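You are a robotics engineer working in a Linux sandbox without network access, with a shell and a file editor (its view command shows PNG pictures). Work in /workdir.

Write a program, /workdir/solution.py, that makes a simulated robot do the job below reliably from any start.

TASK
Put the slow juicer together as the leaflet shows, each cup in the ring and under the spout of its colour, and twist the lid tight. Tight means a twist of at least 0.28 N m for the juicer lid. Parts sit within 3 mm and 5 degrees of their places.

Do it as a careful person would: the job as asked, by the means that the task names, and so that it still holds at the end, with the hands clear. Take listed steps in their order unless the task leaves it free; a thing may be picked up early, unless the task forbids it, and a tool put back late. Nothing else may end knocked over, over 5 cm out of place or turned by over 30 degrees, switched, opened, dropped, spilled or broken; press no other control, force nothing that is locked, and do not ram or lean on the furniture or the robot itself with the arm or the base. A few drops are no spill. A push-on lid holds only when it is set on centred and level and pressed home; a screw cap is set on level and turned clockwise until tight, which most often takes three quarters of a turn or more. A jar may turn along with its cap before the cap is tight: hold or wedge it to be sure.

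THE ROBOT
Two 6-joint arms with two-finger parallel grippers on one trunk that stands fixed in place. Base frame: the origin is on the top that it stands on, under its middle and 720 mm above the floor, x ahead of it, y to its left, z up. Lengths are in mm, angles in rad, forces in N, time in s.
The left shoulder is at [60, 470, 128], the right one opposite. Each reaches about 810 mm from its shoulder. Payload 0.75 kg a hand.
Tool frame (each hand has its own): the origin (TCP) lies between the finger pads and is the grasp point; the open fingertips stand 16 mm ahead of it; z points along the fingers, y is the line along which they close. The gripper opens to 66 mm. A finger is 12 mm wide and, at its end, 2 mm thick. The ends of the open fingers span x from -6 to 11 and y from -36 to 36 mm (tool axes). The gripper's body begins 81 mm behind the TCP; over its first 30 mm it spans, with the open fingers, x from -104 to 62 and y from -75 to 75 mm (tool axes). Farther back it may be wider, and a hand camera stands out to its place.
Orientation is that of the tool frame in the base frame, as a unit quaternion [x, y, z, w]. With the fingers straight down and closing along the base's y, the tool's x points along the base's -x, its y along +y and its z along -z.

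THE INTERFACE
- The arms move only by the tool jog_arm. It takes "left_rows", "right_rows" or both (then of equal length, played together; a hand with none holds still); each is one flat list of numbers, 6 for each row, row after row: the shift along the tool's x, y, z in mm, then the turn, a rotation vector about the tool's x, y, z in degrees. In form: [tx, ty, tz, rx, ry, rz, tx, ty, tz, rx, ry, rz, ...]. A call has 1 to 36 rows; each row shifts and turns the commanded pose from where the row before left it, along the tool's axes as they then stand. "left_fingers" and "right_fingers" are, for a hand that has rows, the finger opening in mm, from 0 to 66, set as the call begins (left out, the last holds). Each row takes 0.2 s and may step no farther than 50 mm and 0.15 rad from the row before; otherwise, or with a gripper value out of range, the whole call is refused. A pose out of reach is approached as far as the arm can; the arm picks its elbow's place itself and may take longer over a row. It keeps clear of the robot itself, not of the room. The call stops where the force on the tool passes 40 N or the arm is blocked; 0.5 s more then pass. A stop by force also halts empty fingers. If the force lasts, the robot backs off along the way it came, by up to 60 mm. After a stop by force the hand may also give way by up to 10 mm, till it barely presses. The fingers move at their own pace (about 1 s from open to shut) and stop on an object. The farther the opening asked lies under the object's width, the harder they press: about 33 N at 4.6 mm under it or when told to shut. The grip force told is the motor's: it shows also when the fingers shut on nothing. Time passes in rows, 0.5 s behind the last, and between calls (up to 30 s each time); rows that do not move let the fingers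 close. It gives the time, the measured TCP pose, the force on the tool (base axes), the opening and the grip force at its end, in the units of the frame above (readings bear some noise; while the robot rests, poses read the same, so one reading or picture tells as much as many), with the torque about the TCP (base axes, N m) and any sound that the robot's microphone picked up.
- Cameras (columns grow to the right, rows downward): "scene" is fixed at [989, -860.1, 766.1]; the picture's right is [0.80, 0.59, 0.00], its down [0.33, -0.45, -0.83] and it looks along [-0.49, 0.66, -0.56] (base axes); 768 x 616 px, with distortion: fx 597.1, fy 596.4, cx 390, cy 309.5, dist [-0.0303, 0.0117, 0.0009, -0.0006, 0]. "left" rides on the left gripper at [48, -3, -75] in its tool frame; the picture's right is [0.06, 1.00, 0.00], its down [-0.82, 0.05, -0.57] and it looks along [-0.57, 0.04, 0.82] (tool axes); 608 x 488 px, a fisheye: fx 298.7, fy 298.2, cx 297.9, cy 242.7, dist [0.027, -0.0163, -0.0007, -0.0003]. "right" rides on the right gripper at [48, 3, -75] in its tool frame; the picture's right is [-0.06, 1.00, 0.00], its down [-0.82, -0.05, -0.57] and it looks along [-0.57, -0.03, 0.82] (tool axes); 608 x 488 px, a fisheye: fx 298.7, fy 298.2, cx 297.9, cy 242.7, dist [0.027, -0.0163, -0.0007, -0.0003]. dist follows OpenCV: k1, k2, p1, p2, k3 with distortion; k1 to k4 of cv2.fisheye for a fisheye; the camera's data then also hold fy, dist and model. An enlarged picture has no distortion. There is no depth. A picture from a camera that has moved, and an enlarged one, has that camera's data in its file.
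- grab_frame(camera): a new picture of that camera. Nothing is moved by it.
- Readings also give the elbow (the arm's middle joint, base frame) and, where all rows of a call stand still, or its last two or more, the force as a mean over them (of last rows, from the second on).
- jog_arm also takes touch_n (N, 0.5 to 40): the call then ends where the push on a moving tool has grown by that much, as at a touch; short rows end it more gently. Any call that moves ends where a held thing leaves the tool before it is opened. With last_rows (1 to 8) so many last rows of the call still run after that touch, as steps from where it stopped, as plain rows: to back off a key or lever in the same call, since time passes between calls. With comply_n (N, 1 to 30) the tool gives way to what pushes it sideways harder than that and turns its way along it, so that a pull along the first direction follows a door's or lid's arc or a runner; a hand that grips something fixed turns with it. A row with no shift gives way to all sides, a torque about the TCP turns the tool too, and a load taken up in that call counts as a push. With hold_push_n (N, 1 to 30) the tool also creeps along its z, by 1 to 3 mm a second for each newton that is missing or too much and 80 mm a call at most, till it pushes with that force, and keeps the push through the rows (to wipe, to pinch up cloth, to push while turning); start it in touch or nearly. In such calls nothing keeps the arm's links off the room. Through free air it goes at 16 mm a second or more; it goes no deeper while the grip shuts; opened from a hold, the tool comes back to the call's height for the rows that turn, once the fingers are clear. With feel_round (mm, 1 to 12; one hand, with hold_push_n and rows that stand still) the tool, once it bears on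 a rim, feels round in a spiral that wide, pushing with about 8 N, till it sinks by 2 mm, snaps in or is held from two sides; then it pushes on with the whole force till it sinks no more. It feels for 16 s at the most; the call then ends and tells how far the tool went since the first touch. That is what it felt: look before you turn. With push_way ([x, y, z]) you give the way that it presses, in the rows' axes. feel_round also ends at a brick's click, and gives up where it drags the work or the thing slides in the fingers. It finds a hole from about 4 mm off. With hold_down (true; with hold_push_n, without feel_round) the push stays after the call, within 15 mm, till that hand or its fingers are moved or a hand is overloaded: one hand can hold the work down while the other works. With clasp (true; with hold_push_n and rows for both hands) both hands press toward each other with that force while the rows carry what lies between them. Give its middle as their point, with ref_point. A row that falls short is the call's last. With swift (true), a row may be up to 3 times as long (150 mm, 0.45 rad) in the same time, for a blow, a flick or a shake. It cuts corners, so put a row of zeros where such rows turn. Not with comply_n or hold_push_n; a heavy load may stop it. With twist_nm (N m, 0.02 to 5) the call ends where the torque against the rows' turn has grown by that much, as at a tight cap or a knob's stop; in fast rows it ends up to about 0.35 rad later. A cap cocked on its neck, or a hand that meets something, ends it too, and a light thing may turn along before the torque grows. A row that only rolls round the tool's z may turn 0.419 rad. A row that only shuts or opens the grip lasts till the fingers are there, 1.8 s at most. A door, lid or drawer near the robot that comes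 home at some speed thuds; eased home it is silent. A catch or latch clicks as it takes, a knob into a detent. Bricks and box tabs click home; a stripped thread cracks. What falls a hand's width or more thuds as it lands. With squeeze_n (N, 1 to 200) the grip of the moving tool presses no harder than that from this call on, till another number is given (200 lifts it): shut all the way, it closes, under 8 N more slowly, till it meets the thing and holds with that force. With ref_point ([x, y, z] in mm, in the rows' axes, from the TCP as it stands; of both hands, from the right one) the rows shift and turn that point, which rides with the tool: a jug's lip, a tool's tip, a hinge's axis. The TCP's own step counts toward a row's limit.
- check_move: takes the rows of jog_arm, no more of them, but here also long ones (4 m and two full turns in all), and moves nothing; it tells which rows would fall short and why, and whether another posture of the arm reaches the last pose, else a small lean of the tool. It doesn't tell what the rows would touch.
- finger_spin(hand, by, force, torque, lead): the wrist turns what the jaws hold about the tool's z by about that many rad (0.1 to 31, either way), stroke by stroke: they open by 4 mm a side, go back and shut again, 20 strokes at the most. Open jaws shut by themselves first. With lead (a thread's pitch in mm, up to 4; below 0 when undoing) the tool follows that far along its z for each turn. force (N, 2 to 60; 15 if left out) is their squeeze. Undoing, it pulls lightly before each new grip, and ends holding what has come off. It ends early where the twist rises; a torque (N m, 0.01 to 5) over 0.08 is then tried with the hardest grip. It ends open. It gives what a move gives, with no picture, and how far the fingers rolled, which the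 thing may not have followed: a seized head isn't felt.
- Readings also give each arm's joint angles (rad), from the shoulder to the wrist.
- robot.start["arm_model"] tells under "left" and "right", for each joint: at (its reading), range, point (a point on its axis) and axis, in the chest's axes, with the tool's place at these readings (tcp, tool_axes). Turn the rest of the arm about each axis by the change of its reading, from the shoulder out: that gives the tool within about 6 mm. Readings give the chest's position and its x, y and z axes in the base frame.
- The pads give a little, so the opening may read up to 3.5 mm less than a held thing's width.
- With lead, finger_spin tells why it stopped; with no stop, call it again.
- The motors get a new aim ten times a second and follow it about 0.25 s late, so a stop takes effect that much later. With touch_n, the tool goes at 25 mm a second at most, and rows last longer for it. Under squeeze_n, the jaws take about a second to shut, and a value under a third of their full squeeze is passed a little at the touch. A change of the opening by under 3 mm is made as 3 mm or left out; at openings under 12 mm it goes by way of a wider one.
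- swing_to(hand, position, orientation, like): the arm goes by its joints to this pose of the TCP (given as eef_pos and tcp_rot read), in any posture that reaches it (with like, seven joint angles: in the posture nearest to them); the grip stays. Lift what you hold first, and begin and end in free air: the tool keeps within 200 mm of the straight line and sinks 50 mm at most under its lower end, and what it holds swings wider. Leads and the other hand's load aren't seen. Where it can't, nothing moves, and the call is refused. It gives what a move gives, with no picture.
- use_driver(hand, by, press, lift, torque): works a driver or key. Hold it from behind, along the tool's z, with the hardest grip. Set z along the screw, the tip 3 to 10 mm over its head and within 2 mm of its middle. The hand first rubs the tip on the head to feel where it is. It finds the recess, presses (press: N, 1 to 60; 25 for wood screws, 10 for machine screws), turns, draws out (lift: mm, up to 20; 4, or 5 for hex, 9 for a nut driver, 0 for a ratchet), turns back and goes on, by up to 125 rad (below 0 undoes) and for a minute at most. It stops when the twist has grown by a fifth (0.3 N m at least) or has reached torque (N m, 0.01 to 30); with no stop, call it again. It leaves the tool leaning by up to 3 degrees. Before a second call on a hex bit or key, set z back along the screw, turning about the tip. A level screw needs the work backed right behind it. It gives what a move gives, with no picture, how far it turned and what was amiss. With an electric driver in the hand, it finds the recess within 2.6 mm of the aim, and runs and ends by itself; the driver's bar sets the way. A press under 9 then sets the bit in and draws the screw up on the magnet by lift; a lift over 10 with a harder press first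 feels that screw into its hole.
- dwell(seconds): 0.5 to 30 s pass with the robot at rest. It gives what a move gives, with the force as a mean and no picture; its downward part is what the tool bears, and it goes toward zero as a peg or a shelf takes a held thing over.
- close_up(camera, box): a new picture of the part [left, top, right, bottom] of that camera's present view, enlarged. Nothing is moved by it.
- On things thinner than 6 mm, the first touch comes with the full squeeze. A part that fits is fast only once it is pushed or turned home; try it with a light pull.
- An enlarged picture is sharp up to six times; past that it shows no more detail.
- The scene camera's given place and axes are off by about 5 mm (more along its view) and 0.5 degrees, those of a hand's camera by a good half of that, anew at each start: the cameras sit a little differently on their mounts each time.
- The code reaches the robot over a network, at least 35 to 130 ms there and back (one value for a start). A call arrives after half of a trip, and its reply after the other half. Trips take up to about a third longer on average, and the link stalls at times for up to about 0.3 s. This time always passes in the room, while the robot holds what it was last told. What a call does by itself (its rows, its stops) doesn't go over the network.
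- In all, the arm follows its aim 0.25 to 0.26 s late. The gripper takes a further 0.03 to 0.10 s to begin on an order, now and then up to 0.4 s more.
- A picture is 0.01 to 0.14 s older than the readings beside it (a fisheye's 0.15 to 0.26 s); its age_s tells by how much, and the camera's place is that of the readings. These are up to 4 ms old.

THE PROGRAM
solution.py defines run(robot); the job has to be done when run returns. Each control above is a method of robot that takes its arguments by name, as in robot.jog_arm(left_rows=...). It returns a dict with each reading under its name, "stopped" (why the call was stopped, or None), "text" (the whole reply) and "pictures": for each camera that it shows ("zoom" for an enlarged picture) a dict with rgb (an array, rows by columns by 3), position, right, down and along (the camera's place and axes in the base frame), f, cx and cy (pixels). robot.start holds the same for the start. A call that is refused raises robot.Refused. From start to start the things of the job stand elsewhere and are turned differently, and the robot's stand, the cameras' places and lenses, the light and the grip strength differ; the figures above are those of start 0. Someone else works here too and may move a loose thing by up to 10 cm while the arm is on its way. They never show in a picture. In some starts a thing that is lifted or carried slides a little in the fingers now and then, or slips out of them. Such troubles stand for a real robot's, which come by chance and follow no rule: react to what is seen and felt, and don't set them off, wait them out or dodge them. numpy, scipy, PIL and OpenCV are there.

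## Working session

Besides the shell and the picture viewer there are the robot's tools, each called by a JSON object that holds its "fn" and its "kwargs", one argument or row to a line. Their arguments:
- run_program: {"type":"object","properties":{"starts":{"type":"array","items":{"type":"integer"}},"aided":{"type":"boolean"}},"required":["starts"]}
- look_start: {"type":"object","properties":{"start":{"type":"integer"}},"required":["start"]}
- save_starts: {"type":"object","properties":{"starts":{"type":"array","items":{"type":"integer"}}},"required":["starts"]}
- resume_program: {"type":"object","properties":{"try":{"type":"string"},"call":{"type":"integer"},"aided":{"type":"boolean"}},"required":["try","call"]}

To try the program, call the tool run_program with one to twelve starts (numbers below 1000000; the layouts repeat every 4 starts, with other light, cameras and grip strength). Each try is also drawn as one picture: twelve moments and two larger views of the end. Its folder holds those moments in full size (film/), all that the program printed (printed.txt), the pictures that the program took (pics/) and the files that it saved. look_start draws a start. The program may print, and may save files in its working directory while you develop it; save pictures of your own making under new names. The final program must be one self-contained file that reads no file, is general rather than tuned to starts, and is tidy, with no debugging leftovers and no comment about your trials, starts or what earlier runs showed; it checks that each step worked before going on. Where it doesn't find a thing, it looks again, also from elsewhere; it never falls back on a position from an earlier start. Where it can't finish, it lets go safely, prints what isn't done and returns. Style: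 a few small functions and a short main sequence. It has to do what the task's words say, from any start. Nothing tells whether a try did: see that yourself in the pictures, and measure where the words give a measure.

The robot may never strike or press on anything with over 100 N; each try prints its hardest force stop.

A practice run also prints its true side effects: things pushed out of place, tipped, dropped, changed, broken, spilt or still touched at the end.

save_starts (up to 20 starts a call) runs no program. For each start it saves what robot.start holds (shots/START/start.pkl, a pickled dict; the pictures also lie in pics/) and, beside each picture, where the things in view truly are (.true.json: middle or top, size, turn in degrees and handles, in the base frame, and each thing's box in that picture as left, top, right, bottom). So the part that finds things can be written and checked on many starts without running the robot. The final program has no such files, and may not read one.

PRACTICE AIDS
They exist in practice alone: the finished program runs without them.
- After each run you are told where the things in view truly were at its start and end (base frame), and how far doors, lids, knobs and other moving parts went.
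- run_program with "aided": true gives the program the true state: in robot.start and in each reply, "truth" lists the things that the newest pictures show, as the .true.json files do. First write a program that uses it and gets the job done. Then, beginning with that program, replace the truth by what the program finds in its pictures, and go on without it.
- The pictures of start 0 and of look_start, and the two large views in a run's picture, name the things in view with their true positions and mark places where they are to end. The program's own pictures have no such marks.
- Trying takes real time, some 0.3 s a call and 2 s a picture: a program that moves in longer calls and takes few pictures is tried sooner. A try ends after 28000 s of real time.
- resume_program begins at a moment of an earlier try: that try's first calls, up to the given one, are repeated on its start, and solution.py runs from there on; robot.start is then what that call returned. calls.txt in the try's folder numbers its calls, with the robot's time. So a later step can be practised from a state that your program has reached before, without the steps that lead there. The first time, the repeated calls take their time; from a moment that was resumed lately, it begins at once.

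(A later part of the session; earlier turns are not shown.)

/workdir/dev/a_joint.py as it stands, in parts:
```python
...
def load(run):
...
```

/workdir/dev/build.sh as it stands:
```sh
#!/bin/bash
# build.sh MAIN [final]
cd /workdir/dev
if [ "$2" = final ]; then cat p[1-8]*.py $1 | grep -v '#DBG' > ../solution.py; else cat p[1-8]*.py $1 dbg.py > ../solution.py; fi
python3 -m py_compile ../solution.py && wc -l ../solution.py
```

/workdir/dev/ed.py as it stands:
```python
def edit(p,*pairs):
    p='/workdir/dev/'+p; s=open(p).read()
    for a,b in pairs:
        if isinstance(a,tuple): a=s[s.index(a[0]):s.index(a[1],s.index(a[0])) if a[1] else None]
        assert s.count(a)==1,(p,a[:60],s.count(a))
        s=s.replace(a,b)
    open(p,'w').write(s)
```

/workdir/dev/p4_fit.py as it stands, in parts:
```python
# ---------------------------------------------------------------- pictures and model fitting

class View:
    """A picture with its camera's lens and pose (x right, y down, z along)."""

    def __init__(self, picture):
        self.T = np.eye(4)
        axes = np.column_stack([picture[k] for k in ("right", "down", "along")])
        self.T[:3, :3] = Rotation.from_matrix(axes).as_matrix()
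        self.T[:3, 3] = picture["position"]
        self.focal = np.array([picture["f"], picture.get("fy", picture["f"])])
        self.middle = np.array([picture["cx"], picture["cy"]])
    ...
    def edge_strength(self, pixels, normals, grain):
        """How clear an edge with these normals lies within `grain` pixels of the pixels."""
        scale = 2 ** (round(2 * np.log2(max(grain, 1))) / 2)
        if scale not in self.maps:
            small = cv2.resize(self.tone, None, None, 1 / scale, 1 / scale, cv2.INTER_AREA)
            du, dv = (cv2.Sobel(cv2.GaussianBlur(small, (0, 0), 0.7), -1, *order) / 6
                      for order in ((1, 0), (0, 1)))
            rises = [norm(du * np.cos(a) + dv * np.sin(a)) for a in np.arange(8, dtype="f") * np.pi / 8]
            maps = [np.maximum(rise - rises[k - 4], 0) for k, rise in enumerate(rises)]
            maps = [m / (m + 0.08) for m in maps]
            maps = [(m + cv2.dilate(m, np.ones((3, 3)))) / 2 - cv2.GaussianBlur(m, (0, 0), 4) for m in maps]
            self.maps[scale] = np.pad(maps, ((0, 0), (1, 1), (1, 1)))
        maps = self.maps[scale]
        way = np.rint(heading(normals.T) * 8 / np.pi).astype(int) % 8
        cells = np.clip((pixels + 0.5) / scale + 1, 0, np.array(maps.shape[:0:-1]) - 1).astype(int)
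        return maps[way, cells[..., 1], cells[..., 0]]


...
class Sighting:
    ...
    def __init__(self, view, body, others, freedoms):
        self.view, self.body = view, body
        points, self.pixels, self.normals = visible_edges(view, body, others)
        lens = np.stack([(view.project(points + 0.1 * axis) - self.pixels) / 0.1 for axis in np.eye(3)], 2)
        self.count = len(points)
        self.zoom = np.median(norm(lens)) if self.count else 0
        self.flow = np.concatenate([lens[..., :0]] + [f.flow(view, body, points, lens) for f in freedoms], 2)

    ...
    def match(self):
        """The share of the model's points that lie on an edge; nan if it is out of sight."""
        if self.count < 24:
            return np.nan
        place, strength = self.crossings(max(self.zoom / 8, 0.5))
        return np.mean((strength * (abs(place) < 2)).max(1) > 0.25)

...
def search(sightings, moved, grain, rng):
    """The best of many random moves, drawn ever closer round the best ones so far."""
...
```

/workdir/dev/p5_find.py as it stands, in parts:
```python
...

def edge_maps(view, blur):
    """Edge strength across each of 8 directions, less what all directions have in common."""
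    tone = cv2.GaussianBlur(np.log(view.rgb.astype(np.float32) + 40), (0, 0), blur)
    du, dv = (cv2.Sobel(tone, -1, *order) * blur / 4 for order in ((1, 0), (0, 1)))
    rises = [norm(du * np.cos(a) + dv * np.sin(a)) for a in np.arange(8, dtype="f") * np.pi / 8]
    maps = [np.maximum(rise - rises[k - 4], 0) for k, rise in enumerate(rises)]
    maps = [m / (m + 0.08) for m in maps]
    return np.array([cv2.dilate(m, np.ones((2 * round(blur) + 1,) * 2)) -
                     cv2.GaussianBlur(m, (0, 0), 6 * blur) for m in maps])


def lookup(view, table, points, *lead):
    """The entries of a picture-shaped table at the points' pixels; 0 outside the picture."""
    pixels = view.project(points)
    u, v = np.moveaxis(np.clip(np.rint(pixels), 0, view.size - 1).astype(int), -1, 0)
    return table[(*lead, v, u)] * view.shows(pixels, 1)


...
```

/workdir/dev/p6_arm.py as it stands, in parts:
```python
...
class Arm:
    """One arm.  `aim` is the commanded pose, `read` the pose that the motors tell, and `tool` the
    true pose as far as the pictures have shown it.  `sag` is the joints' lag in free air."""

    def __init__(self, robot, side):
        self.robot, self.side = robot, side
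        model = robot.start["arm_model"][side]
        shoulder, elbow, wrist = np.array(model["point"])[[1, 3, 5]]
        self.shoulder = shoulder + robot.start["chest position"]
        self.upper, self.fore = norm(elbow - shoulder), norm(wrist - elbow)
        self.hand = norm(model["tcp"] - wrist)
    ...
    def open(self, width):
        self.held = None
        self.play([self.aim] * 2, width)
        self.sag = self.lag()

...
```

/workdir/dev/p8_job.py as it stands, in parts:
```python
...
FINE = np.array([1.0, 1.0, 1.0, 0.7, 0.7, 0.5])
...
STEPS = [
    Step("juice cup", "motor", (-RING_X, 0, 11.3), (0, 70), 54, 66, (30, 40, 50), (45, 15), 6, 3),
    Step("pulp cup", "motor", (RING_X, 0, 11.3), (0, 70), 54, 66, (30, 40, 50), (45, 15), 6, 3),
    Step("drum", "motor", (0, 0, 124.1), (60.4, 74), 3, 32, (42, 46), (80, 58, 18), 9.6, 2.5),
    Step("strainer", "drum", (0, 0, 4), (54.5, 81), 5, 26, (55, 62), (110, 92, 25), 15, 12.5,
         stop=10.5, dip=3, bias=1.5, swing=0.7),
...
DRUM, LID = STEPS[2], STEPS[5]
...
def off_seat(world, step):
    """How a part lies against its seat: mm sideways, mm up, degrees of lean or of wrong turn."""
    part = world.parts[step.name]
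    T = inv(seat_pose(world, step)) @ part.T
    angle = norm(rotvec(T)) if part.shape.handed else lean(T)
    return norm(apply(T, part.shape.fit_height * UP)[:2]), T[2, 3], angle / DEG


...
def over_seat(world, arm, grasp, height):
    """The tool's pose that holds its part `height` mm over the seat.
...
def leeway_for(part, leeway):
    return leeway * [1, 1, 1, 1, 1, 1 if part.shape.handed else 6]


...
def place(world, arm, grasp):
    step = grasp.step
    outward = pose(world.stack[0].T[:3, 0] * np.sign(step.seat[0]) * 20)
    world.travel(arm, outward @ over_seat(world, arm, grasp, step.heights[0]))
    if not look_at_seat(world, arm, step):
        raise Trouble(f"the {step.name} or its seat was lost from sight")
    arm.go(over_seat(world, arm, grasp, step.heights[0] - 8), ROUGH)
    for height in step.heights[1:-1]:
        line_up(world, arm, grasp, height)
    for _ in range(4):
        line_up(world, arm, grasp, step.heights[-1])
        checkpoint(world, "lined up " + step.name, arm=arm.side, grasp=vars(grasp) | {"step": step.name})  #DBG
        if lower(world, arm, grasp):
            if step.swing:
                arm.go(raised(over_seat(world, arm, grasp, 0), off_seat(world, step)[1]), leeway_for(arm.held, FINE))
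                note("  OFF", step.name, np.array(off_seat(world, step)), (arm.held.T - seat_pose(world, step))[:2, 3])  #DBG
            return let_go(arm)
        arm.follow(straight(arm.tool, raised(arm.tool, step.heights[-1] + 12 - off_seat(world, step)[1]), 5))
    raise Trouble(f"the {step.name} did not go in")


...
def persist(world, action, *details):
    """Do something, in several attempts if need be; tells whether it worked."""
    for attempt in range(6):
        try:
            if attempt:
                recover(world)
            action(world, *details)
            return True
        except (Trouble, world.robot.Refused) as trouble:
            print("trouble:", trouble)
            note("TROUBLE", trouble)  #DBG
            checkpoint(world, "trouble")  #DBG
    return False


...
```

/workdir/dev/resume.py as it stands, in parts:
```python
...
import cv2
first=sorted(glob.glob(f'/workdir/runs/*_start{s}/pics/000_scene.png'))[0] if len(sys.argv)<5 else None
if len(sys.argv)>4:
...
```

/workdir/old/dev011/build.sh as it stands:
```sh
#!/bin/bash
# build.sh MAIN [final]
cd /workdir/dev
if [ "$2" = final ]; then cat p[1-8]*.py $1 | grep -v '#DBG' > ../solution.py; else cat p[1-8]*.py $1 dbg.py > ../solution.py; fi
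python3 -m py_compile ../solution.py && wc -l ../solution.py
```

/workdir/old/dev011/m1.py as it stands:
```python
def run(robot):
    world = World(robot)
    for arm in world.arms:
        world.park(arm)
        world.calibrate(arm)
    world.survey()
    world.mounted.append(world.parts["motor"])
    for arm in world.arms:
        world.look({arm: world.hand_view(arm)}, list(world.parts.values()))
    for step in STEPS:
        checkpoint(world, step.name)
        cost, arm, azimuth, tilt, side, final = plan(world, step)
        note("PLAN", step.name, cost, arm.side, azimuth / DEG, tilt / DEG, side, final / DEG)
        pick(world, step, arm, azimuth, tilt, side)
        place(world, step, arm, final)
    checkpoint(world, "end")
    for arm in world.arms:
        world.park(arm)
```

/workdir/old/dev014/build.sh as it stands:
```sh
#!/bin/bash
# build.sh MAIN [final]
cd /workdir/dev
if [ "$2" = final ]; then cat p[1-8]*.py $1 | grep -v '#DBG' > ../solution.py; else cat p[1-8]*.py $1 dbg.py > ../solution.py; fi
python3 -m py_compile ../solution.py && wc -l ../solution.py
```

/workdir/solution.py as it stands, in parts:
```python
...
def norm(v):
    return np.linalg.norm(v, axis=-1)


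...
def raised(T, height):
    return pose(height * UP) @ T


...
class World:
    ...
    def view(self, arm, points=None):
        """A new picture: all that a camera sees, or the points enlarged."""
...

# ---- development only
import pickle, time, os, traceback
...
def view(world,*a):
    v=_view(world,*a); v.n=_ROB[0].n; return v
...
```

```bash
cd /workdir; cat dev/x9.py; ls runs/035_start57 | grep -v 'look\|state'; sed -n '/CHECKPOINT twist/,/CHECKPOINT pusher/p' runs/035_start48/log.txt | grep -v steer | cut -c1-210; cat dev/a_stroke.py
```

```text
def go(world, st):
    recover(world)
    print(persist(world, mount, STEPS[-1]), persist(world, clear_hands))
calls.txt
film.png
log.txt
printed.txt
rec.pkl
solution.py
[413|524] CHECKPOINT twist 413
[414|530] travel left gap 28 up 0.00 0.00 q [-0.9 -0.1  1.6  0.   0.8 -0. ] 0
[416|533]   arrived [ 1.3 -0.9 -1.8  0.1  0.1  0.1]
[417|533]  look lid 27.4 l:70/67,75,69,67,56,44 [2.8 0.7] est [ -0.2  -0.3 200.9   0.1] TRUE [  0.   0. 202.   0.]
[419|536] travel right gap 28 up 9.21 20.00 q [ 0.5  0.2  1.3  0.7  1.1 -0.9] 0
[421|539]   arrived [-1.2 -1.   4.1  0.1 -0.3  0.2]
[423|539]  look lid 32.3 s:85/84,60,36,92,80,31|r:67/35,47,50,40 [2.5 0.3] [0.8 0.1] [1.5 0. ] est [  0.1  -0.6 201.6   0.1] TRUE [  0.   0. 202.   0.]
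[423|539]  look lid 32.3 s:85/82,60,36,92,78,31|r:68/37,48,54,39 [2.5 0.2] [0. 0.] [0.3 0. ] est [  0.1  -0.6 201.6   0.1] TRUE [  0.   0. 202.   0.]
[426|543]  look lid 33.7 s:85/83,62,34,93,79,28|r:66/38,53,48,53 [0.5 0.2] [0.1 0. ] [1.5 0. ] est [  0.1  -0.7 201.7   0.1] TRUE [  0.   0. 202.   0.]
[426|543]  look lid 34.2 s:86/83,62,35,92,80,29|r:68/37,53,48,53 [0.5 0.1] [0.1 0. ] [0.3 0. ] est [  0.1  -0.6 201.6   0.1] TRUE [  0.   0. 202.   0.]
[432|552]  look lid 28.1 s:86/84,64,33,93,77,14|r:64/28,54,57,35 [1.2 0.1] [0.3 0. ] [1.5 0. ] est [  0.1  -0.5 201.5   0.1] TRUE [  0.   0. 202.   0.]
[432|552]  look lid 28.2 s:86/82,65,32,93,78,14|r:64/33,51,65,30 [1.1 0.1] [0. 0.] [0.4 0. ] est [  0.1  -0.5 201.5   0.1] TRUE [  0.   0. 202.   0.]
[432|552] grasp miss [-1.4  0.2 -0.5 -1.5  0.8  0.5]
[433|557] width 47.50
[435|564] stroke None 0.11
[439|566]  look lid 32.2 s:88/81,45,58,91,25|l:45/68,69,52,41,37|r:37/17,39,50 [1.  0.3] [3.  1.6] [0.3 1.2] [2.  1.3] [0.6 0. ] [0.1 0. ] [0.1 0. ] est [ -0.6  -1.3 199.8   0.1] TRUE [ -2.   0. 200.   0.]
[439|566]  look lid 44.2 s:87/80,46,59,91,28|l:79/66,66,50,40,39|r:66/47,48,18 [0.8 0.3] [1.9 0.6] [0.1 0.1] [1.7 0.2] [1.1 0. ] [0.2 0. ] [0. 0.] est [ -1.2  -0.5 198.3   0.1] TRUE [ -2.   0. 200.   0.]
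[439|566]   OFF lid [ 0.3 -3.3  0.1] [-0.3 -0.1]
[442|575]  look lid 28.8 s:86/79,48,59,88,79,12|r:63/55,43,21 [0.7 0.6] [0.6 0. ] [1.2 0. ] est [ -1.4  -0.2 197.9   0.1] TRUE [ -2.   0. 200.   0.]
[442|575]  look lid 26.8 s:85/78,48,60,91,77,12|r:53/55,33,30 [1.5 0.8] [0.1 0. ] [0.4 0. ] est [ -1.3  -0.2 197.9   0.1] TRUE [ -2.   0. 200.   0.]
[446|580]  look lid 27.3 s:85/79,48,61,92,80,9|r:64/51,33,18 [0.6 0. ] [0.1 0. ] [1.2 0. ] est [ -1.4  -0.2 197.9   0.1] TRUE [ -2.   0. 200.   0.]
[446|580]  look lid 26.8 s:86/79,47,59,91,79,7|r:63/51,34,20 [0.6 0. ] [0. 0.] [0.3 0. ] est [ -1.4  -0.1 197.9   0.1] TRUE [ -2.   0. 200.   0.]
[446|580] grasp miss [-0.8 -1.2 -0.5  0.3  0.4  0.2]
[447|584] width 48.50
[449|593] stroke None 0.41
[453|594]  look lid 45.6 s:85/79,43,63,95,25|l:80/67,67,57,46,36|r:70/47,43,17 [0.3 0. ] [1.2 0.3] [0.7 0.5] [1.2 0.4] [1.7 0. ] [0. 0.] [0.2 0.1] est [ -0.1  -1.1 196.8   0.1] TRUE [  0.  -1. 198.   0.]
[453|594]   OFF lid [ 0.5 -4.8  0.1] [-0.4  0.1]
[456|600]  look lid 27.7 s:84/80,45,61,94,79,21|r:61/49,33,24 [0.8 0.3] [0.3 0.1] [1.3 0. ] est [ -0.1  -0.9 196.6   0.1] TRUE [  0.  -1. 198.   0.]
[456|600]  look lid 27.1 s:83/80,46,61,92,77,21|r:61/50,31,25 [0.8 0.3] [0. 0.] [0.4 0. ] est [ -0.1  -0.9 196.5   0.1] TRUE [  0.  -1. 198.   0.]
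[463|608]  look lid 27.4 s:87/78,48,62,95,77,18|r:63/54,30,16 [0.3 0.1] [0.1 0.1] [1.4 0. ] est [ -0.1  -0.9 196.6   0.1] TRUE [  0.  -1. 198.   0.]
[463|608]  look lid 27.8 s:86/78,48,63,95,78,18|r:63/54,30,16 [0.4 0.1] [0. 0.] [0.4 0. ] est [ -0.1  -0.9 196.6   0.1] TRUE [  0.  -1. 198.   0.]
[463|608] grasp miss [-1.8  0.2  1.1  0.3  0.5  0.4]
[464|612] width 48.00
[466|620] stroke None 0.40
[470|622]  look lid 41.5 s:87/77,36,62,93,29|l:79/68,55,56,42,35|r:66/46,42,18 [0.1 0. ] [0.9 0.4] [0.5 0.3] [0.4 0.3] [1.6 0. ] [0. 0.] [0.1 0. ] est [ -0.3  -1.  196.8   0.1] TRUE [ -1.  -1. 198.   0.]
[470|622]  look lid 42.2 s:87/77,37,62,94,27|l:80/69,55,57,42,36|r:67/48,43,18 [0.1 0. ] [1.  0.5] [0. 0.] [0.  0.1] [0.4 0. ] [0.1 0. ] [0. 0.] est [ -0.3  -1.  196.7   0.1] TRUE [ -1.  -1. 198.   0.]
[470|622]   OFF lid [ 0.5 -4.8  0.1] [-0.5 -0. ]
[473|630]  look lid 28.0 s:85/76,38,62,95,81,21|r:64/49,31,32 [0.9 0.1] [0.4 0.1] [1.1 0. ] est [ -0.4  -0.8 196.5   0.1] TRUE [ -1.  -1. 198.   0.]
[473|630]  look lid 27.4 s:84/76,37,61,95,78,21|r:65/48,31,33 [0.9 0.1] [0. 0.] [0.3 0. ] est [ -0.4  -0.7 196.4   0.1] TRUE [ -1.  -1. 198.   0.]
[477|635]  look lid 26.9 s:87/76,39,62,94,79,20|r:63/46,23,38 [0.5 0.1] [0.2 0. ] [1.2 0. ] est [ -0.5  -0.7 196.3   0.1] TRUE [ -1.  -1. 198.   0.]
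[477|635]  look lid 26.9 s:87/76,40,60,94,80,20|r:63/48,24,37 [0.5 0.1] [0. 0.] [0.3 0. ] est [ -0.5  -0.6 196.2   0.1] TRUE [ -1.  -1. 198.   0.]
[477|635] grasp miss [-1.4 -0.1 -1.2 -0.2  0.2  0.6]
[478|639] width 48.00
[480|650] stroke None 0.08
[484|651]  look lid 42.1 s:85/77,47,55,90,25|l:80/66,65,53,48,29|r:71/50,36,18 [0.3 0.1] [1.2 0.2] [0.3 0.3] [0.5 0.3] [1.6 0. ] [0. 0.] [0.1 0. ] est [ -1.2  -0.3 196.8   0.1] TRUE [ -2.   0. 198.   0.]
[484|651]   OFF lid [ 0.7 -4.9  0.1] [-0.7  0.2]
[487|657]  look lid 25.4 s:85/77,49,52,90,82,7|r:61/44,35,26 [1.1 0.1] [0.3 0.1] [1.2 0. ] est [ -1.3  -0.1 196.5   0.1] TRUE [ -2.   0. 198.   0.]
[487|657]  look lid 25.0 s:84/77,49,53,89,81,7|r:60/43,33,29 [1.3 0.5] [0. 0.] [0.3 0. ] est [ -1.3  -0.1 196.5   0.1] TRUE [ -2.   0. 198.   0.]
[494|665]  look lid 25.7 s:86/77,49,53,90,81,11|r:65/47,26,25 [0.6 0.1] [0. 0.] [1.2 0. ] est [ -1.3  -0.1 196.5   0.1] TRUE [ -2.   0. 198.   0.]
[494|665]  look lid 25.3 s:86/77,47,52,90,82,11|r:65/47,26,25 [0.6 0.1] [0. 0.] [0.3 0. ] est [ -1.3  -0.1 196.5   0.1] TRUE [ -2.   0. 198.   0.]
[498|670]  look lid 24.9 s:87/78,49,53,90,80,7|r:61/49,29,19 [0.7 0.2] [0.1 0.1] [1.1 0. ] est [ -1.3  -0.1 196.6   0.1] TRUE [ -2.   0. 198.   0.]
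[498|670]  look lid 24.8 s:87/79,47,53,89,80,7|r:63/50,30,18 [0.7 0.2] [0.  0.1] [0.3 0. ] est [ -1.3  -0.1 196.6   0.1] TRUE [ -2.   0. 198.   0.]
[503|678] grasp miss [ 0.   1.2 -0.1 -0.1  1.8  0.8]
[504|679] width 48.20
[506|689] stroke None 0.53
[510|691]  look lid 43.1 s:86/77,36,65,92,26|l:81/66,56,61,44,36|r:69/43,46,16 [0.2 0.1] [1.1 1.2] [0.6 0.3] [0.5 0.3] [1.6 0. ] [0. 0.] [0.2 0. ] est [ -0.1  -1.1 196.7   0.1] TRUE [  0.  -1. 198.   0.]
[510|691]  look lid 44.0 s:86/79,36,63,94,26|l:81/66,59,61,40,38|r:70/45,45,16 [0.1 0.1] [1.2 1.1] [0.1 0.1] [0.  0.1] [0.5 0. ] [0.1 0. ] [0. 0.] est [ -0.1  -1.1 196.7   0.1] TRUE [  0.  -1. 198.   0.]
[510|691]   OFF lid [ 0.4 -4.9  0.1] [-0.4  0.1]
[511|698] CHECKPOINT pusher 511
import pickle,sys,glob,re,numpy as np
for run in sys.argv[1:]:
  for d in sorted(glob.glob(f'/workdir/runs/{run}_start*')):
    try: rec=pickle.load(open(d+'/rec.pkl','rb'))
    except Exception as e: continue
    log=open(d+'/log.txt').read().split('\n')
    print('==',d.split('/')[-1])
    for n,(k,a,o) in enumerate(rec):
        if 'twist_nm' in a:
            side='left' if 'left_rows' in a else 'right'
            prev=rec[n-1][2]
            off=next((l for l in log if 'OFF' in l and int(re.match(r'\[(\d+)',l)[1])>n),'')
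            st=o.get('stopped') or ''
            row=re.search(r'row (\d+)',st)
            print(n,a['twist_nm'],'tq0 %.2f'%prev[side+'_ft_torque'][2],'tq1 %.2f'%o[side+'_ft_torque'][2],'w %.1f'%o[side+'_width'],'row',row and row[1],st[:0],off.split('OFF')[-1][4:60])
```

```bash
cd /workdir; python3 - <<'E'
import pickle,glob,re,numpy as np
for d in sorted(glob.glob('/workdir/runs/03[45]_start*'))+sorted(glob.glob('/workdir/runs/028_start*')):
    rec=pickle.load(open(d+'/rec.pkl','rb')); row=[]; g=0; yaws=[]
    for n,(k,a,o) in enumerate(rec):
        if 'twist_nm' in a:
            side='left' if 'left_rows' in a else 'right'
            st=o.get('stopped') or ''; r=re.search(r'row (\d+)',st); g=rec[n-2][2][side+'_grasp_force']
            row.append(f"[{rec[n-1][2][side+'_ft_torque'][2]:.2f}>{o[side+'_ft_torque'][2]:.2f} w{rec[n-1][2][side+'_width']:.0f}>{o[side+'_width']:.0f} {'r'+r[1] if r else '--'}]")
    print(d[-7:],f'g{g:.0f}',*row)
E
python3 - <<'E'
import pickle
rec=pickle.load(open('/workdir/runs/035_start48/rec.pkl','rb'))
last=None
for n in range(413,512):
    for t in rec[n][2].get('truth') or []:
        if t['name'] in('juicer lid','juicer motor','juicer drum'):
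            if n in(433,439,447,453,464,470,478,484,504,510) or n in(432,446,463,477,503): print(n,t['name'][7:],t['centre'],t['yaw'],t.get('tilt',''),end=' | ')
    if n in(432,439,446,453,463,470,477,484,503,510): print()
E
```

```text
start36 g29 [0.06>0.14 w47>47 --] [0.06>-0.21 w47>47 r21]
start37 g23 [0.00>0.09 w48>48 --] [0.06>-0.08 w47>47 r16]
start38 g33 [0.01>0.14 w48>48 --] [0.12>-0.35 w48>48 r19]
start39 g33 [0.07>0.13 w48>48 --] [0.02>-0.15 w48>48 r18]
start40 g33 [0.12>0.14 w48>48 --] [0.05>-0.11 w48>48 r18]
start41 g27 [-0.02>0.11 w48>48 --] [0.05>0.73 w48>47 --]
start42 g33 [0.07>0.10 w48>48 --] [0.05>0.49 w47>44 --]
start43 g33 [-0.02>0.17 w47>47 --] [0.01>-0.19 w47>47 r19]
start44 g33 [0.00>0.12 w48>48 --] [0.05>-0.05 w48>48 r18]
start45 g27 [-0.01>0.11 w48>48 --] [0.08>-0.11 w48>48 r18]
start46 g32 [0.10>0.10 w48>47 --] [0.13>-0.13 w47>48 r19]
start47 g28 [0.08>0.14 w47>47 --] [0.00>-0.21 w48>47 r29]
start48 g23 [0.04>0.11 w48>48 --] [0.09>0.41 w48>48 --] [0.40>0.40 w48>48 --] [0.09>0.08 w48>44 --] [0.11>0.53 w48>48 --]
start49 g32 [0.03>0.12 w48>48 --] [0.01>-0.18 w47>48 r19]
start50 g28 [0.13>0.15 w48>48 --] [0.07>0.09 w48>47 r26]
start51 g32 [-0.14>0.17 w47>47 --] [0.04>-0.16 w48>48 r25]
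start52 g33 [0.11>0.09 w48>48 --] [-0.01>-0.15 w48>47 r27]
start53 g33 [0.03>0.05 w48>48 --] [0.04>-0.09 w47>48 r19]
start54 g21 [-0.01>0.07 w48>48 --] [-0.02>-0.18 w48>48 r19]
start55 g25 [-0.03>0.05 w47>47 --] [-0.02>-0.15 w48>48 r24]
start56 g32 [0.06>0.13 w47>47 --] [0.01>-0.08 w48>47 r22]
start57 g0
start58 g25 [0.15>0.06 w48>48 --] [-0.15>-0.19 w48>48 r19]
start59 g33 [0.10>0.11 w47>47 --] [0.06>-0.19 w47>47 r20]
start27 g29 [-0.13>0.08 w47>47 --] [-0.07>-0.04 w48>47 r21]
start28 g25 [-0.08>0.15 w48>48 --] [0.07>-0.12 w48>48 r19]
start29 g20 [0.07>0.14 w48>48 --] [-0.03>-0.19 w48>48 r27] [0.36>0.37 w48>44 --] [0.29>0.48 w48>44 --] [0.43>0.44 w48>44 --] [0.25>0.42 w48>44 --] [0.47>0.46 w48>44 --] [0.29>-0.15 w48>48 r4] [0.29>-0.07 w48>48 r3] [0.44>0.50 w48>42 --]
start33 g33 [-0.04>0.11 w48>48 --] [0.09>-0.08 w47>47 r18]
start34 g32 [0.00>0.10 w48>48 --] [0.02>-0.17 w47>48 r18]
start35 g27 [0.07>0.12 w47>47 --] [0.03>-0.19 w48>47 r21]
432 motor [470.0, -50.0, 87.0] 89.0 0 | 432 drum [470.0, -50.0, 168.0] 90.0 0 | 432 lid [470.0, -50.0, 245.0] 98.0 0 | 
433 motor [470.0, -50.0, 87.0] 89.0 0 | 433 drum [469.0, -50.0, 168.0] 90.0 0 | 433 lid [469.0, -50.0, 245.0] 98.0 0 | 439 motor [470.0, -50.0, 87.0] 89.0 0 | 439 drum [468.0, -50.0, 168.0] 89.0 0 | 439 lid [468.0, -50.0, 242.0] 38.0 0 | 
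446 motor [470.0, -50.0, 87.0] 89.0 0 | 446 drum [468.0, -50.0, 168.0] 89.0 0 | 446 lid [468.0, -50.0, 242.0] 38.0 0 | 
447 motor [470.0, -50.0, 87.0] 89.0 0 | 447 drum [468.0, -50.0, 168.0] 89.0 0 | 447 lid [468.0, -50.0, 242.0] 38.0 0 | 453 motor [470.0, -50.0, 87.0] 89.0 0 | 453 drum [470.0, -51.0, 168.0] 88.0 0 | 453 lid [470.0, -51.0, 241.0] 5.0 0 | 
463 motor [470.0, -50.0, 87.0] 89.0 0 | 463 drum [470.0, -51.0, 168.0] 88.0 0 | 463 lid [470.0, -51.0, 241.0] 5.0 0 | 
464 motor [470.0, -50.0, 87.0] 89.0 0 | 464 drum [469.0, -51.0, 168.0] 88.0 0 | 464 lid [469.0, -51.0, 241.0] 6.0 0 | 470 motor [470.0, -50.0, 87.0] 89.0 0 | 470 drum [469.0, -51.0, 168.0] 88.0 0 | 470 lid [469.0, -51.0, 241.0] 6.0 0 | 
477 motor [470.0, -50.0, 87.0] 89.0 0 | 477 drum [469.0, -51.0, 168.0] 88.0 0 | 477 lid [469.0, -51.0, 241.0] 6.0 0 | 
478 motor [470.0, -50.0, 87.0] 89.0 0 | 478 drum [469.0, -51.0, 168.0] 88.0 0 | 478 lid [469.0, -51.0, 241.0] 6.0 0 | 484 motor [470.0, -50.0, 87.0] 89.0 0 | 484 drum [468.0, -50.0, 168.0] 89.0 0 | 484 lid [468.0, -50.0, 241.0] 7.0 0 | 
503 motor [470.0, -50.0, 87.0] 89.0 0 | 503 drum [468.0, -50.0, 168.0] 89.0 0 | 503 lid [468.0, -50.0, 241.0] 7.0 0 | 
504 motor [470.0, -50.0, 87.0] 89.0 0 | 504 drum [468.0, -50.0, 168.0] 89.0 0 | 504 lid [468.0, -51.0, 241.0] 7.0 0 | 510 motor [470.0, -50.0, 87.0] 89.0 0 | 510 drum [470.0, -51.0, 168.0] 88.0 0 | 510 lid [470.0, -51.0, 241.0] 5.0 0 | 
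```

```bash
cd /workdir; sed -i "s#first=sorted(glob.glob(f'/workdir/runs/\*_start{s}/pics/000_scene.png'))\[0\]#first=(sorted(glob.glob(f'/workdir/runs/*_start{s}/pics/000_scene.png'))+[f'/workdir/shots/{s}/pics/000_scene.png'])[0]#" dev/resume.py
cat > dev/x9.py <<'E'
def go(world, st):
    print(persist(world, mount, DRUM), persist(world, mount, STEPS[3]), persist(world, clear_hands))
E
python3 dev/resume.py 035_start57 139 x9.py; sed -n 138,141p runs/035_start57/calls.txt | cut -c1-100
```

```text
/workdir/shots/57/pics/000_scene.png
built 992693
138 153.5 s grab_frame
139 154.3 s grab_frame
140 155.2 s close_up
141 155.5 s close_up
```

{"fn": "resume_program", "kwargs": {
  "try": "035_start57",
  "call": 139,
  "aided": true
}}

```text
start 57: the program ran to its end; ended at 364 s after 162 calls; force stops 0; side effects: none; picture: runs/037_start57/film.png
truly, at the start (base frame, mm): juicer motor middle [469.0, -45.0, 87.0], turned 86.0 degrees; juice cup middle [572.0, -418.0, 56.0], turned 97.0 degrees; pulp cup middle [537.0, 378.0, 56.0], turned 90.0 degrees; juicer drum middle [426.0, -366.0, 51.0], turned 97.0 degrees; juicer strainer middle [528.0, 238.0, 46.0], turned 90.0 degrees; juicer auger middle [556.0, -289.0, 51.0], turned 97.0 degrees; juicer pusher middle [378.0, 214.0, 50.0], turned 90.0 degrees; juicer lid middle [390.0, 354.0, 51.0], turned 90.0 degrees; grey draining board middle [453.0, 300.0, 4.0], turned 90.0 degrees; white draining board middle [486.0, -358.0, 4.0], turned 97.0 degrees
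truly, at the end (base frame, mm): juicer motor middle [469.0, -45.0, 87.0], turned 86.0 degrees; juice cup middle [463.0, -153.0, 60.0], turned 148.0 degrees; pulp cup middle [476.0, 61.0, 60.0], turned 38.0 degrees; juicer drum middle [469.0, -44.0, 168.0], turned 87.0 degrees; juicer strainer middle [468.0, -44.0, 167.0], turned 74.0 degrees; juicer auger middle [556.0, -289.0, 51.0], turned 97.0 degrees; juicer pusher middle [378.0, 214.0, 50.0], turned 90.0 degrees; juicer lid middle [390.0, 354.0, 51.0], turned 90.0 degrees; white draining board middle [486.0, -358.0, 4.0], turned 97.0 degrees; grey draining board middle [453.0, 300.0, 4.0], turned 90.0 degrees
trouble: the drum has to be turned on the table first
True True True
```

```bash
cd /workdir
python3 - <<'E'
import pickle,glob,re,numpy as np
for d in sorted(glob.glob('/workdir/runs/02[0-28]_start*'))+sorted(glob.glob('/workdir/runs/03[45]_start*')):
    try: rec=pickle.load(open(d+'/rec.pkl','rb'))
    except Exception: continue
    name=None; tr=[]
    for l in open(d+'/log.txt'):
        m=re.match(r'\[(\d+)\|(\d+)\] (PLAN|TROUBLE) (.*)',l)
        if not m: continue
        n=int(m[1])
        if m[3]=='PLAN': name=m[4].split()[0]; side='left' if 'left' in m[4] else 'right'
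        elif 'left the tool' in m[4] or 'slipped' in m[4]:
            o=next(rec[k][2] for k in range(n,0,-1) if side+'_eef_pos' in rec[k][2])
            tr.append(f"{name}@{np.round(o[side+'_eef_pos']).astype(int).tolist()}".replace(' ',''))
        elif d.split('/')[-1][:3]>='028': tr.append(f"({name}:{m[4][4:44]})")
    if tr: print(d.split('/')[-1],*tr[:5])
E
```

```text
021_start11 pulp@[468,74,133] auger@[495,-121,239]
021_start12 strainer@[608,250,216] lid@[419,312,114]
022_start12 juice@[465,-171,138]
022_start24 strainer@[552,275,121]
028_start29 (pulp:pulp cup is not where it should be)
028_start33 (auger:ace is out of the right arm's reach) (auger:auger did not go in) (auger:auger is not where it should be) (auger:auger is not where it should be) (auger:auger is not where it should be)
028_start34 (pulp:pulp cup is not where it should be)
034_start37 strainer@[484,10,323]
034_start40 (strainer:strainer does not sit in its place) strainer@[499,6,323]
034_start41 pusher@[380,219,113]
034_start42 (strainer:strainer does not sit in its place)
034_start44 (juice:juice cup is not where it should be)
034_start47 auger@[550,-282,250] auger@[555,-262,170] (auger:ace is out of the right arm's reach) (auger:ace is out of the right arm's reach)
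035_start48 drum@[433,-379,228]
035_start49 auger@[552,-290,118]
035_start51 (pusher:pusher is not where it should be)
035_start53 lid@[386,359,209]
035_start57 drum@[485,-384,293] (drum:right hand has no clear way) (drum:right hand has no clear way) (drum:right hand has no clear way) (drum:right hand has no clear way)
035_start58 (juice:juice cup is not where it should be)
035_start59 strainer@[461,198,184]
```

```bash
cd /workdir; dev/build.sh m1.py final; cat dev/m1.py | head -20; python3 -m pyflakes solution.py 2>&1 | head; awk 'length>110{print FILENAME": "FNR": "length}' solution.py; grep -n 'note(\|show(\|checkpoint\|open(\|pickle\|DBG' solution.py; python3 - <<'E'
import ast,re,collections
src=open('/workdir/solution.py').read(); t=ast.parse(src)
names=collections.Counter(re.findall(r'[A-Za-z_]\w*',src))
for n in ast.walk(t):
    if isinstance(n,(ast.FunctionDef,ast.ClassDef)) and names[n.name]<2: print('unused',n.name)
    if isinstance(n,ast.Name) and isinstance(n.ctx,ast.Store) and names[n.id]<2: print('unused var',n.id,n.lineno)
    if isinstance(n,ast.Attribute) and isinstance(n.ctx,ast.Store) and len(re.findall(r'\.'+n.attr+r'\b',src))<2: print('unused attr',n.attr,n.lineno)
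L=sorted(((n.end_lineno-n.lineno+1,n.name) for n in ast.walk(t) if isinstance(n,ast.FunctionDef)),reverse=True); print(len(L),L[:10])
for f in ast.walk(t):
    if isinstance(f,ast.FunctionDef):
        st={n.id for n in ast.walk(f) if isinstance(n,ast.Name) and isinstance(n.ctx,ast.Store)}|{a.arg for a in f.args.args}
        ld={n.id for n in ast.walk(f) if isinstance(n,ast.Name) and isinstance(n.ctx,ast.Load)}
        if st-ld-{'_','self'}: print(f.name,st-ld-{'_','self'})
E
```

```text
1610 ../solution.py
def run(robot):
    world = World(robot)
    jobs = [(f"the {step.name} is not in its place", mount, step) for step in STEPS]
    jobs.insert(-1, ("the lid is not tight", tighten, LID))
    if persist(world, get_ready):
        while jobs and persist(world, *jobs[0][1:]):
            jobs.pop(0)
    undone = [job[0] for job in jobs]
    if not persist(world, clear_hands):
        undone.append("the hands are not clear")
    print("not done: " + ", ".join(undone) if undone else "done")
python3.13: No module named pyflakes
solution.py: 1453: 117
761:    def open(self, width):
1310:    arm.open(grasp.step.opening)
1351:    arm.open(66)
1430:    arm.open(arm.grasp.step.opening)
1526:        arm.open(step.opening)
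unused attr body 397
164 [(44, 'look'), (29, 'fit'), (28, 'lower'), (27, 'hides'), (25, 'candidates'), (24, 'travel'), (21, 'steer'), (21, 'plan'), (21, 'look_at_seat'), (20, 'play')]
```

```bash
cd /workdir; python3 - <<'E'
exec(open('dev/ed.py').read())
edit('p4_fit.py',
('        self.view, self.body = view, body\n','        self.view = view\n'),
('class View:\n','''def directed_edges(tone, blur, gain):
    """Edge strength (0 to 1) across each of 8 directions, less what crossing directions have in common."""
    smooth = cv2.GaussianBlur(tone, (0, 0), blur)
    du, dv = (cv2.Sobel(smooth, -1, *order) * gain for order in ((1, 0), (0, 1)))
    rises = [norm(du * np.cos(a) + dv * np.sin(a)) for a in np.arange(8, dtype="f") * np.pi / 8]
    maps = [np.maximum(rise - rises[k - 4], 0) for k, rise in enumerate(rises)]
    return [m / (m + 0.08) for m in maps]


class View:
'''),
(('            du, dv = (cv2.Sobel(cv2.GaussianBlur(small','            self.maps[scale] = np.pad'),
'''            maps = [(m + cv2.dilate(m, np.ones((3, 3)))) / 2 - cv2.GaussianBlur(m, (0, 0), 4)
                    for m in directed_edges(small, 0.7, 1 / 6)]
'''))
edit('p5_find.py',
(('    """Edge strength across each of 8','\n\ndef lookup'),
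'''    """The view's directed edges, widened, against the clutter round them."""
    return np.array([cv2.dilate(m, np.ones((2 * round(blur) + 1,) * 2)) - cv2.GaussianBlur(m, (0, 0), 6 * blur)
                     for m in directed_edges(view.tone, blur, blur / 4)])
'''))
edit('p6_arm.py',
('''true pose as far as the pictures have shown it.  `sag` is the joints' lag in free air."""''',
'''true pose as far as the pictures have shown it.  `sag` is the joints' lag in free air.  The hand's
    camera is said to sit at `mount` and truly sits at `camera`."""'''))
edit('p8_job.py',
('''                arm.go(raised(over_seat(world, arm, grasp, 0), off_seat(world, step)[1]), leeway_for(arm.held, FINE))
''','''                goal = raised(over_seat(world, arm, grasp, 0), off_seat(world, step)[1])
                arm.go(goal, leeway_for(arm.held, FINE))
'''),
('except (Trouble, world.robot.Refused) as trouble:','except (Trouble, ValueError, world.robot.Refused) as trouble:'))
E
dev/build.sh m1.py final; awk 'length>110{print FILENAME": "FNR": "length}' solution.py
cat > dev/t_same.py <<'E'
import pickle,time,numpy as np
def load(p):
    g={}; src=open(p).read().split('# ---- development only')[0]; exec(compile(src,p,'exec'),g); return g
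import sys,types
a=load('/workdir/runs/035_start57/solution.py'); b=load('/workdir/solution.py')
st=pickle.load(open('/workdir/shots/57/start.pkl','rb'))
va,vb=a['View'](st['pictures']['scene']),b['View'](st['pictures']['scene'])
print(abs(a['edge_maps'](va,1.3)-b['edge_maps'](vb,1.3)).max())
px=np.random.rand(500,2)*600; nr=np.random.randn(500,2)
print(abs(va.edge_strength(px,nr,2)-vb.edge_strength(px,nr,2)).max())
E
python3 dev/t_same.py
```

```text
1612 ../solution.py
solution.py: 516: 111
0.0
1.1920929e-07
```

```bash
cd /workdir; python3 - <<'E'
exec(open('dev/ed.py').read())
edit('p5_find.py',
(('    return np.array([cv2.dilate(m, np.ones((2 * round','\n\ndef lookup'),
'''    kernel = np.ones((2 * round(blur) + 1,) * 2)
    return np.array([cv2.dilate(m, kernel) - cv2.GaussianBlur(m, (0, 0), 6 * blur)
                     for m in directed_edges(view.tone, blur, blur / 4)])
'''))
E
dev/build.sh m1.py final; awk 'length>110{print FILENAME": "FNR": "length}' solution.py; python3 dev/t_same.py; mkdir -p old/v038; cp dev/p[1-8]*.py dev/m1.py solution.py old/v038/; md5sum solution.py
```

```text
1613 ../solution.py
0.0
1.3411045e-07
7d85769d7e4625d7df8d33330bea3a5f  solution.py
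```

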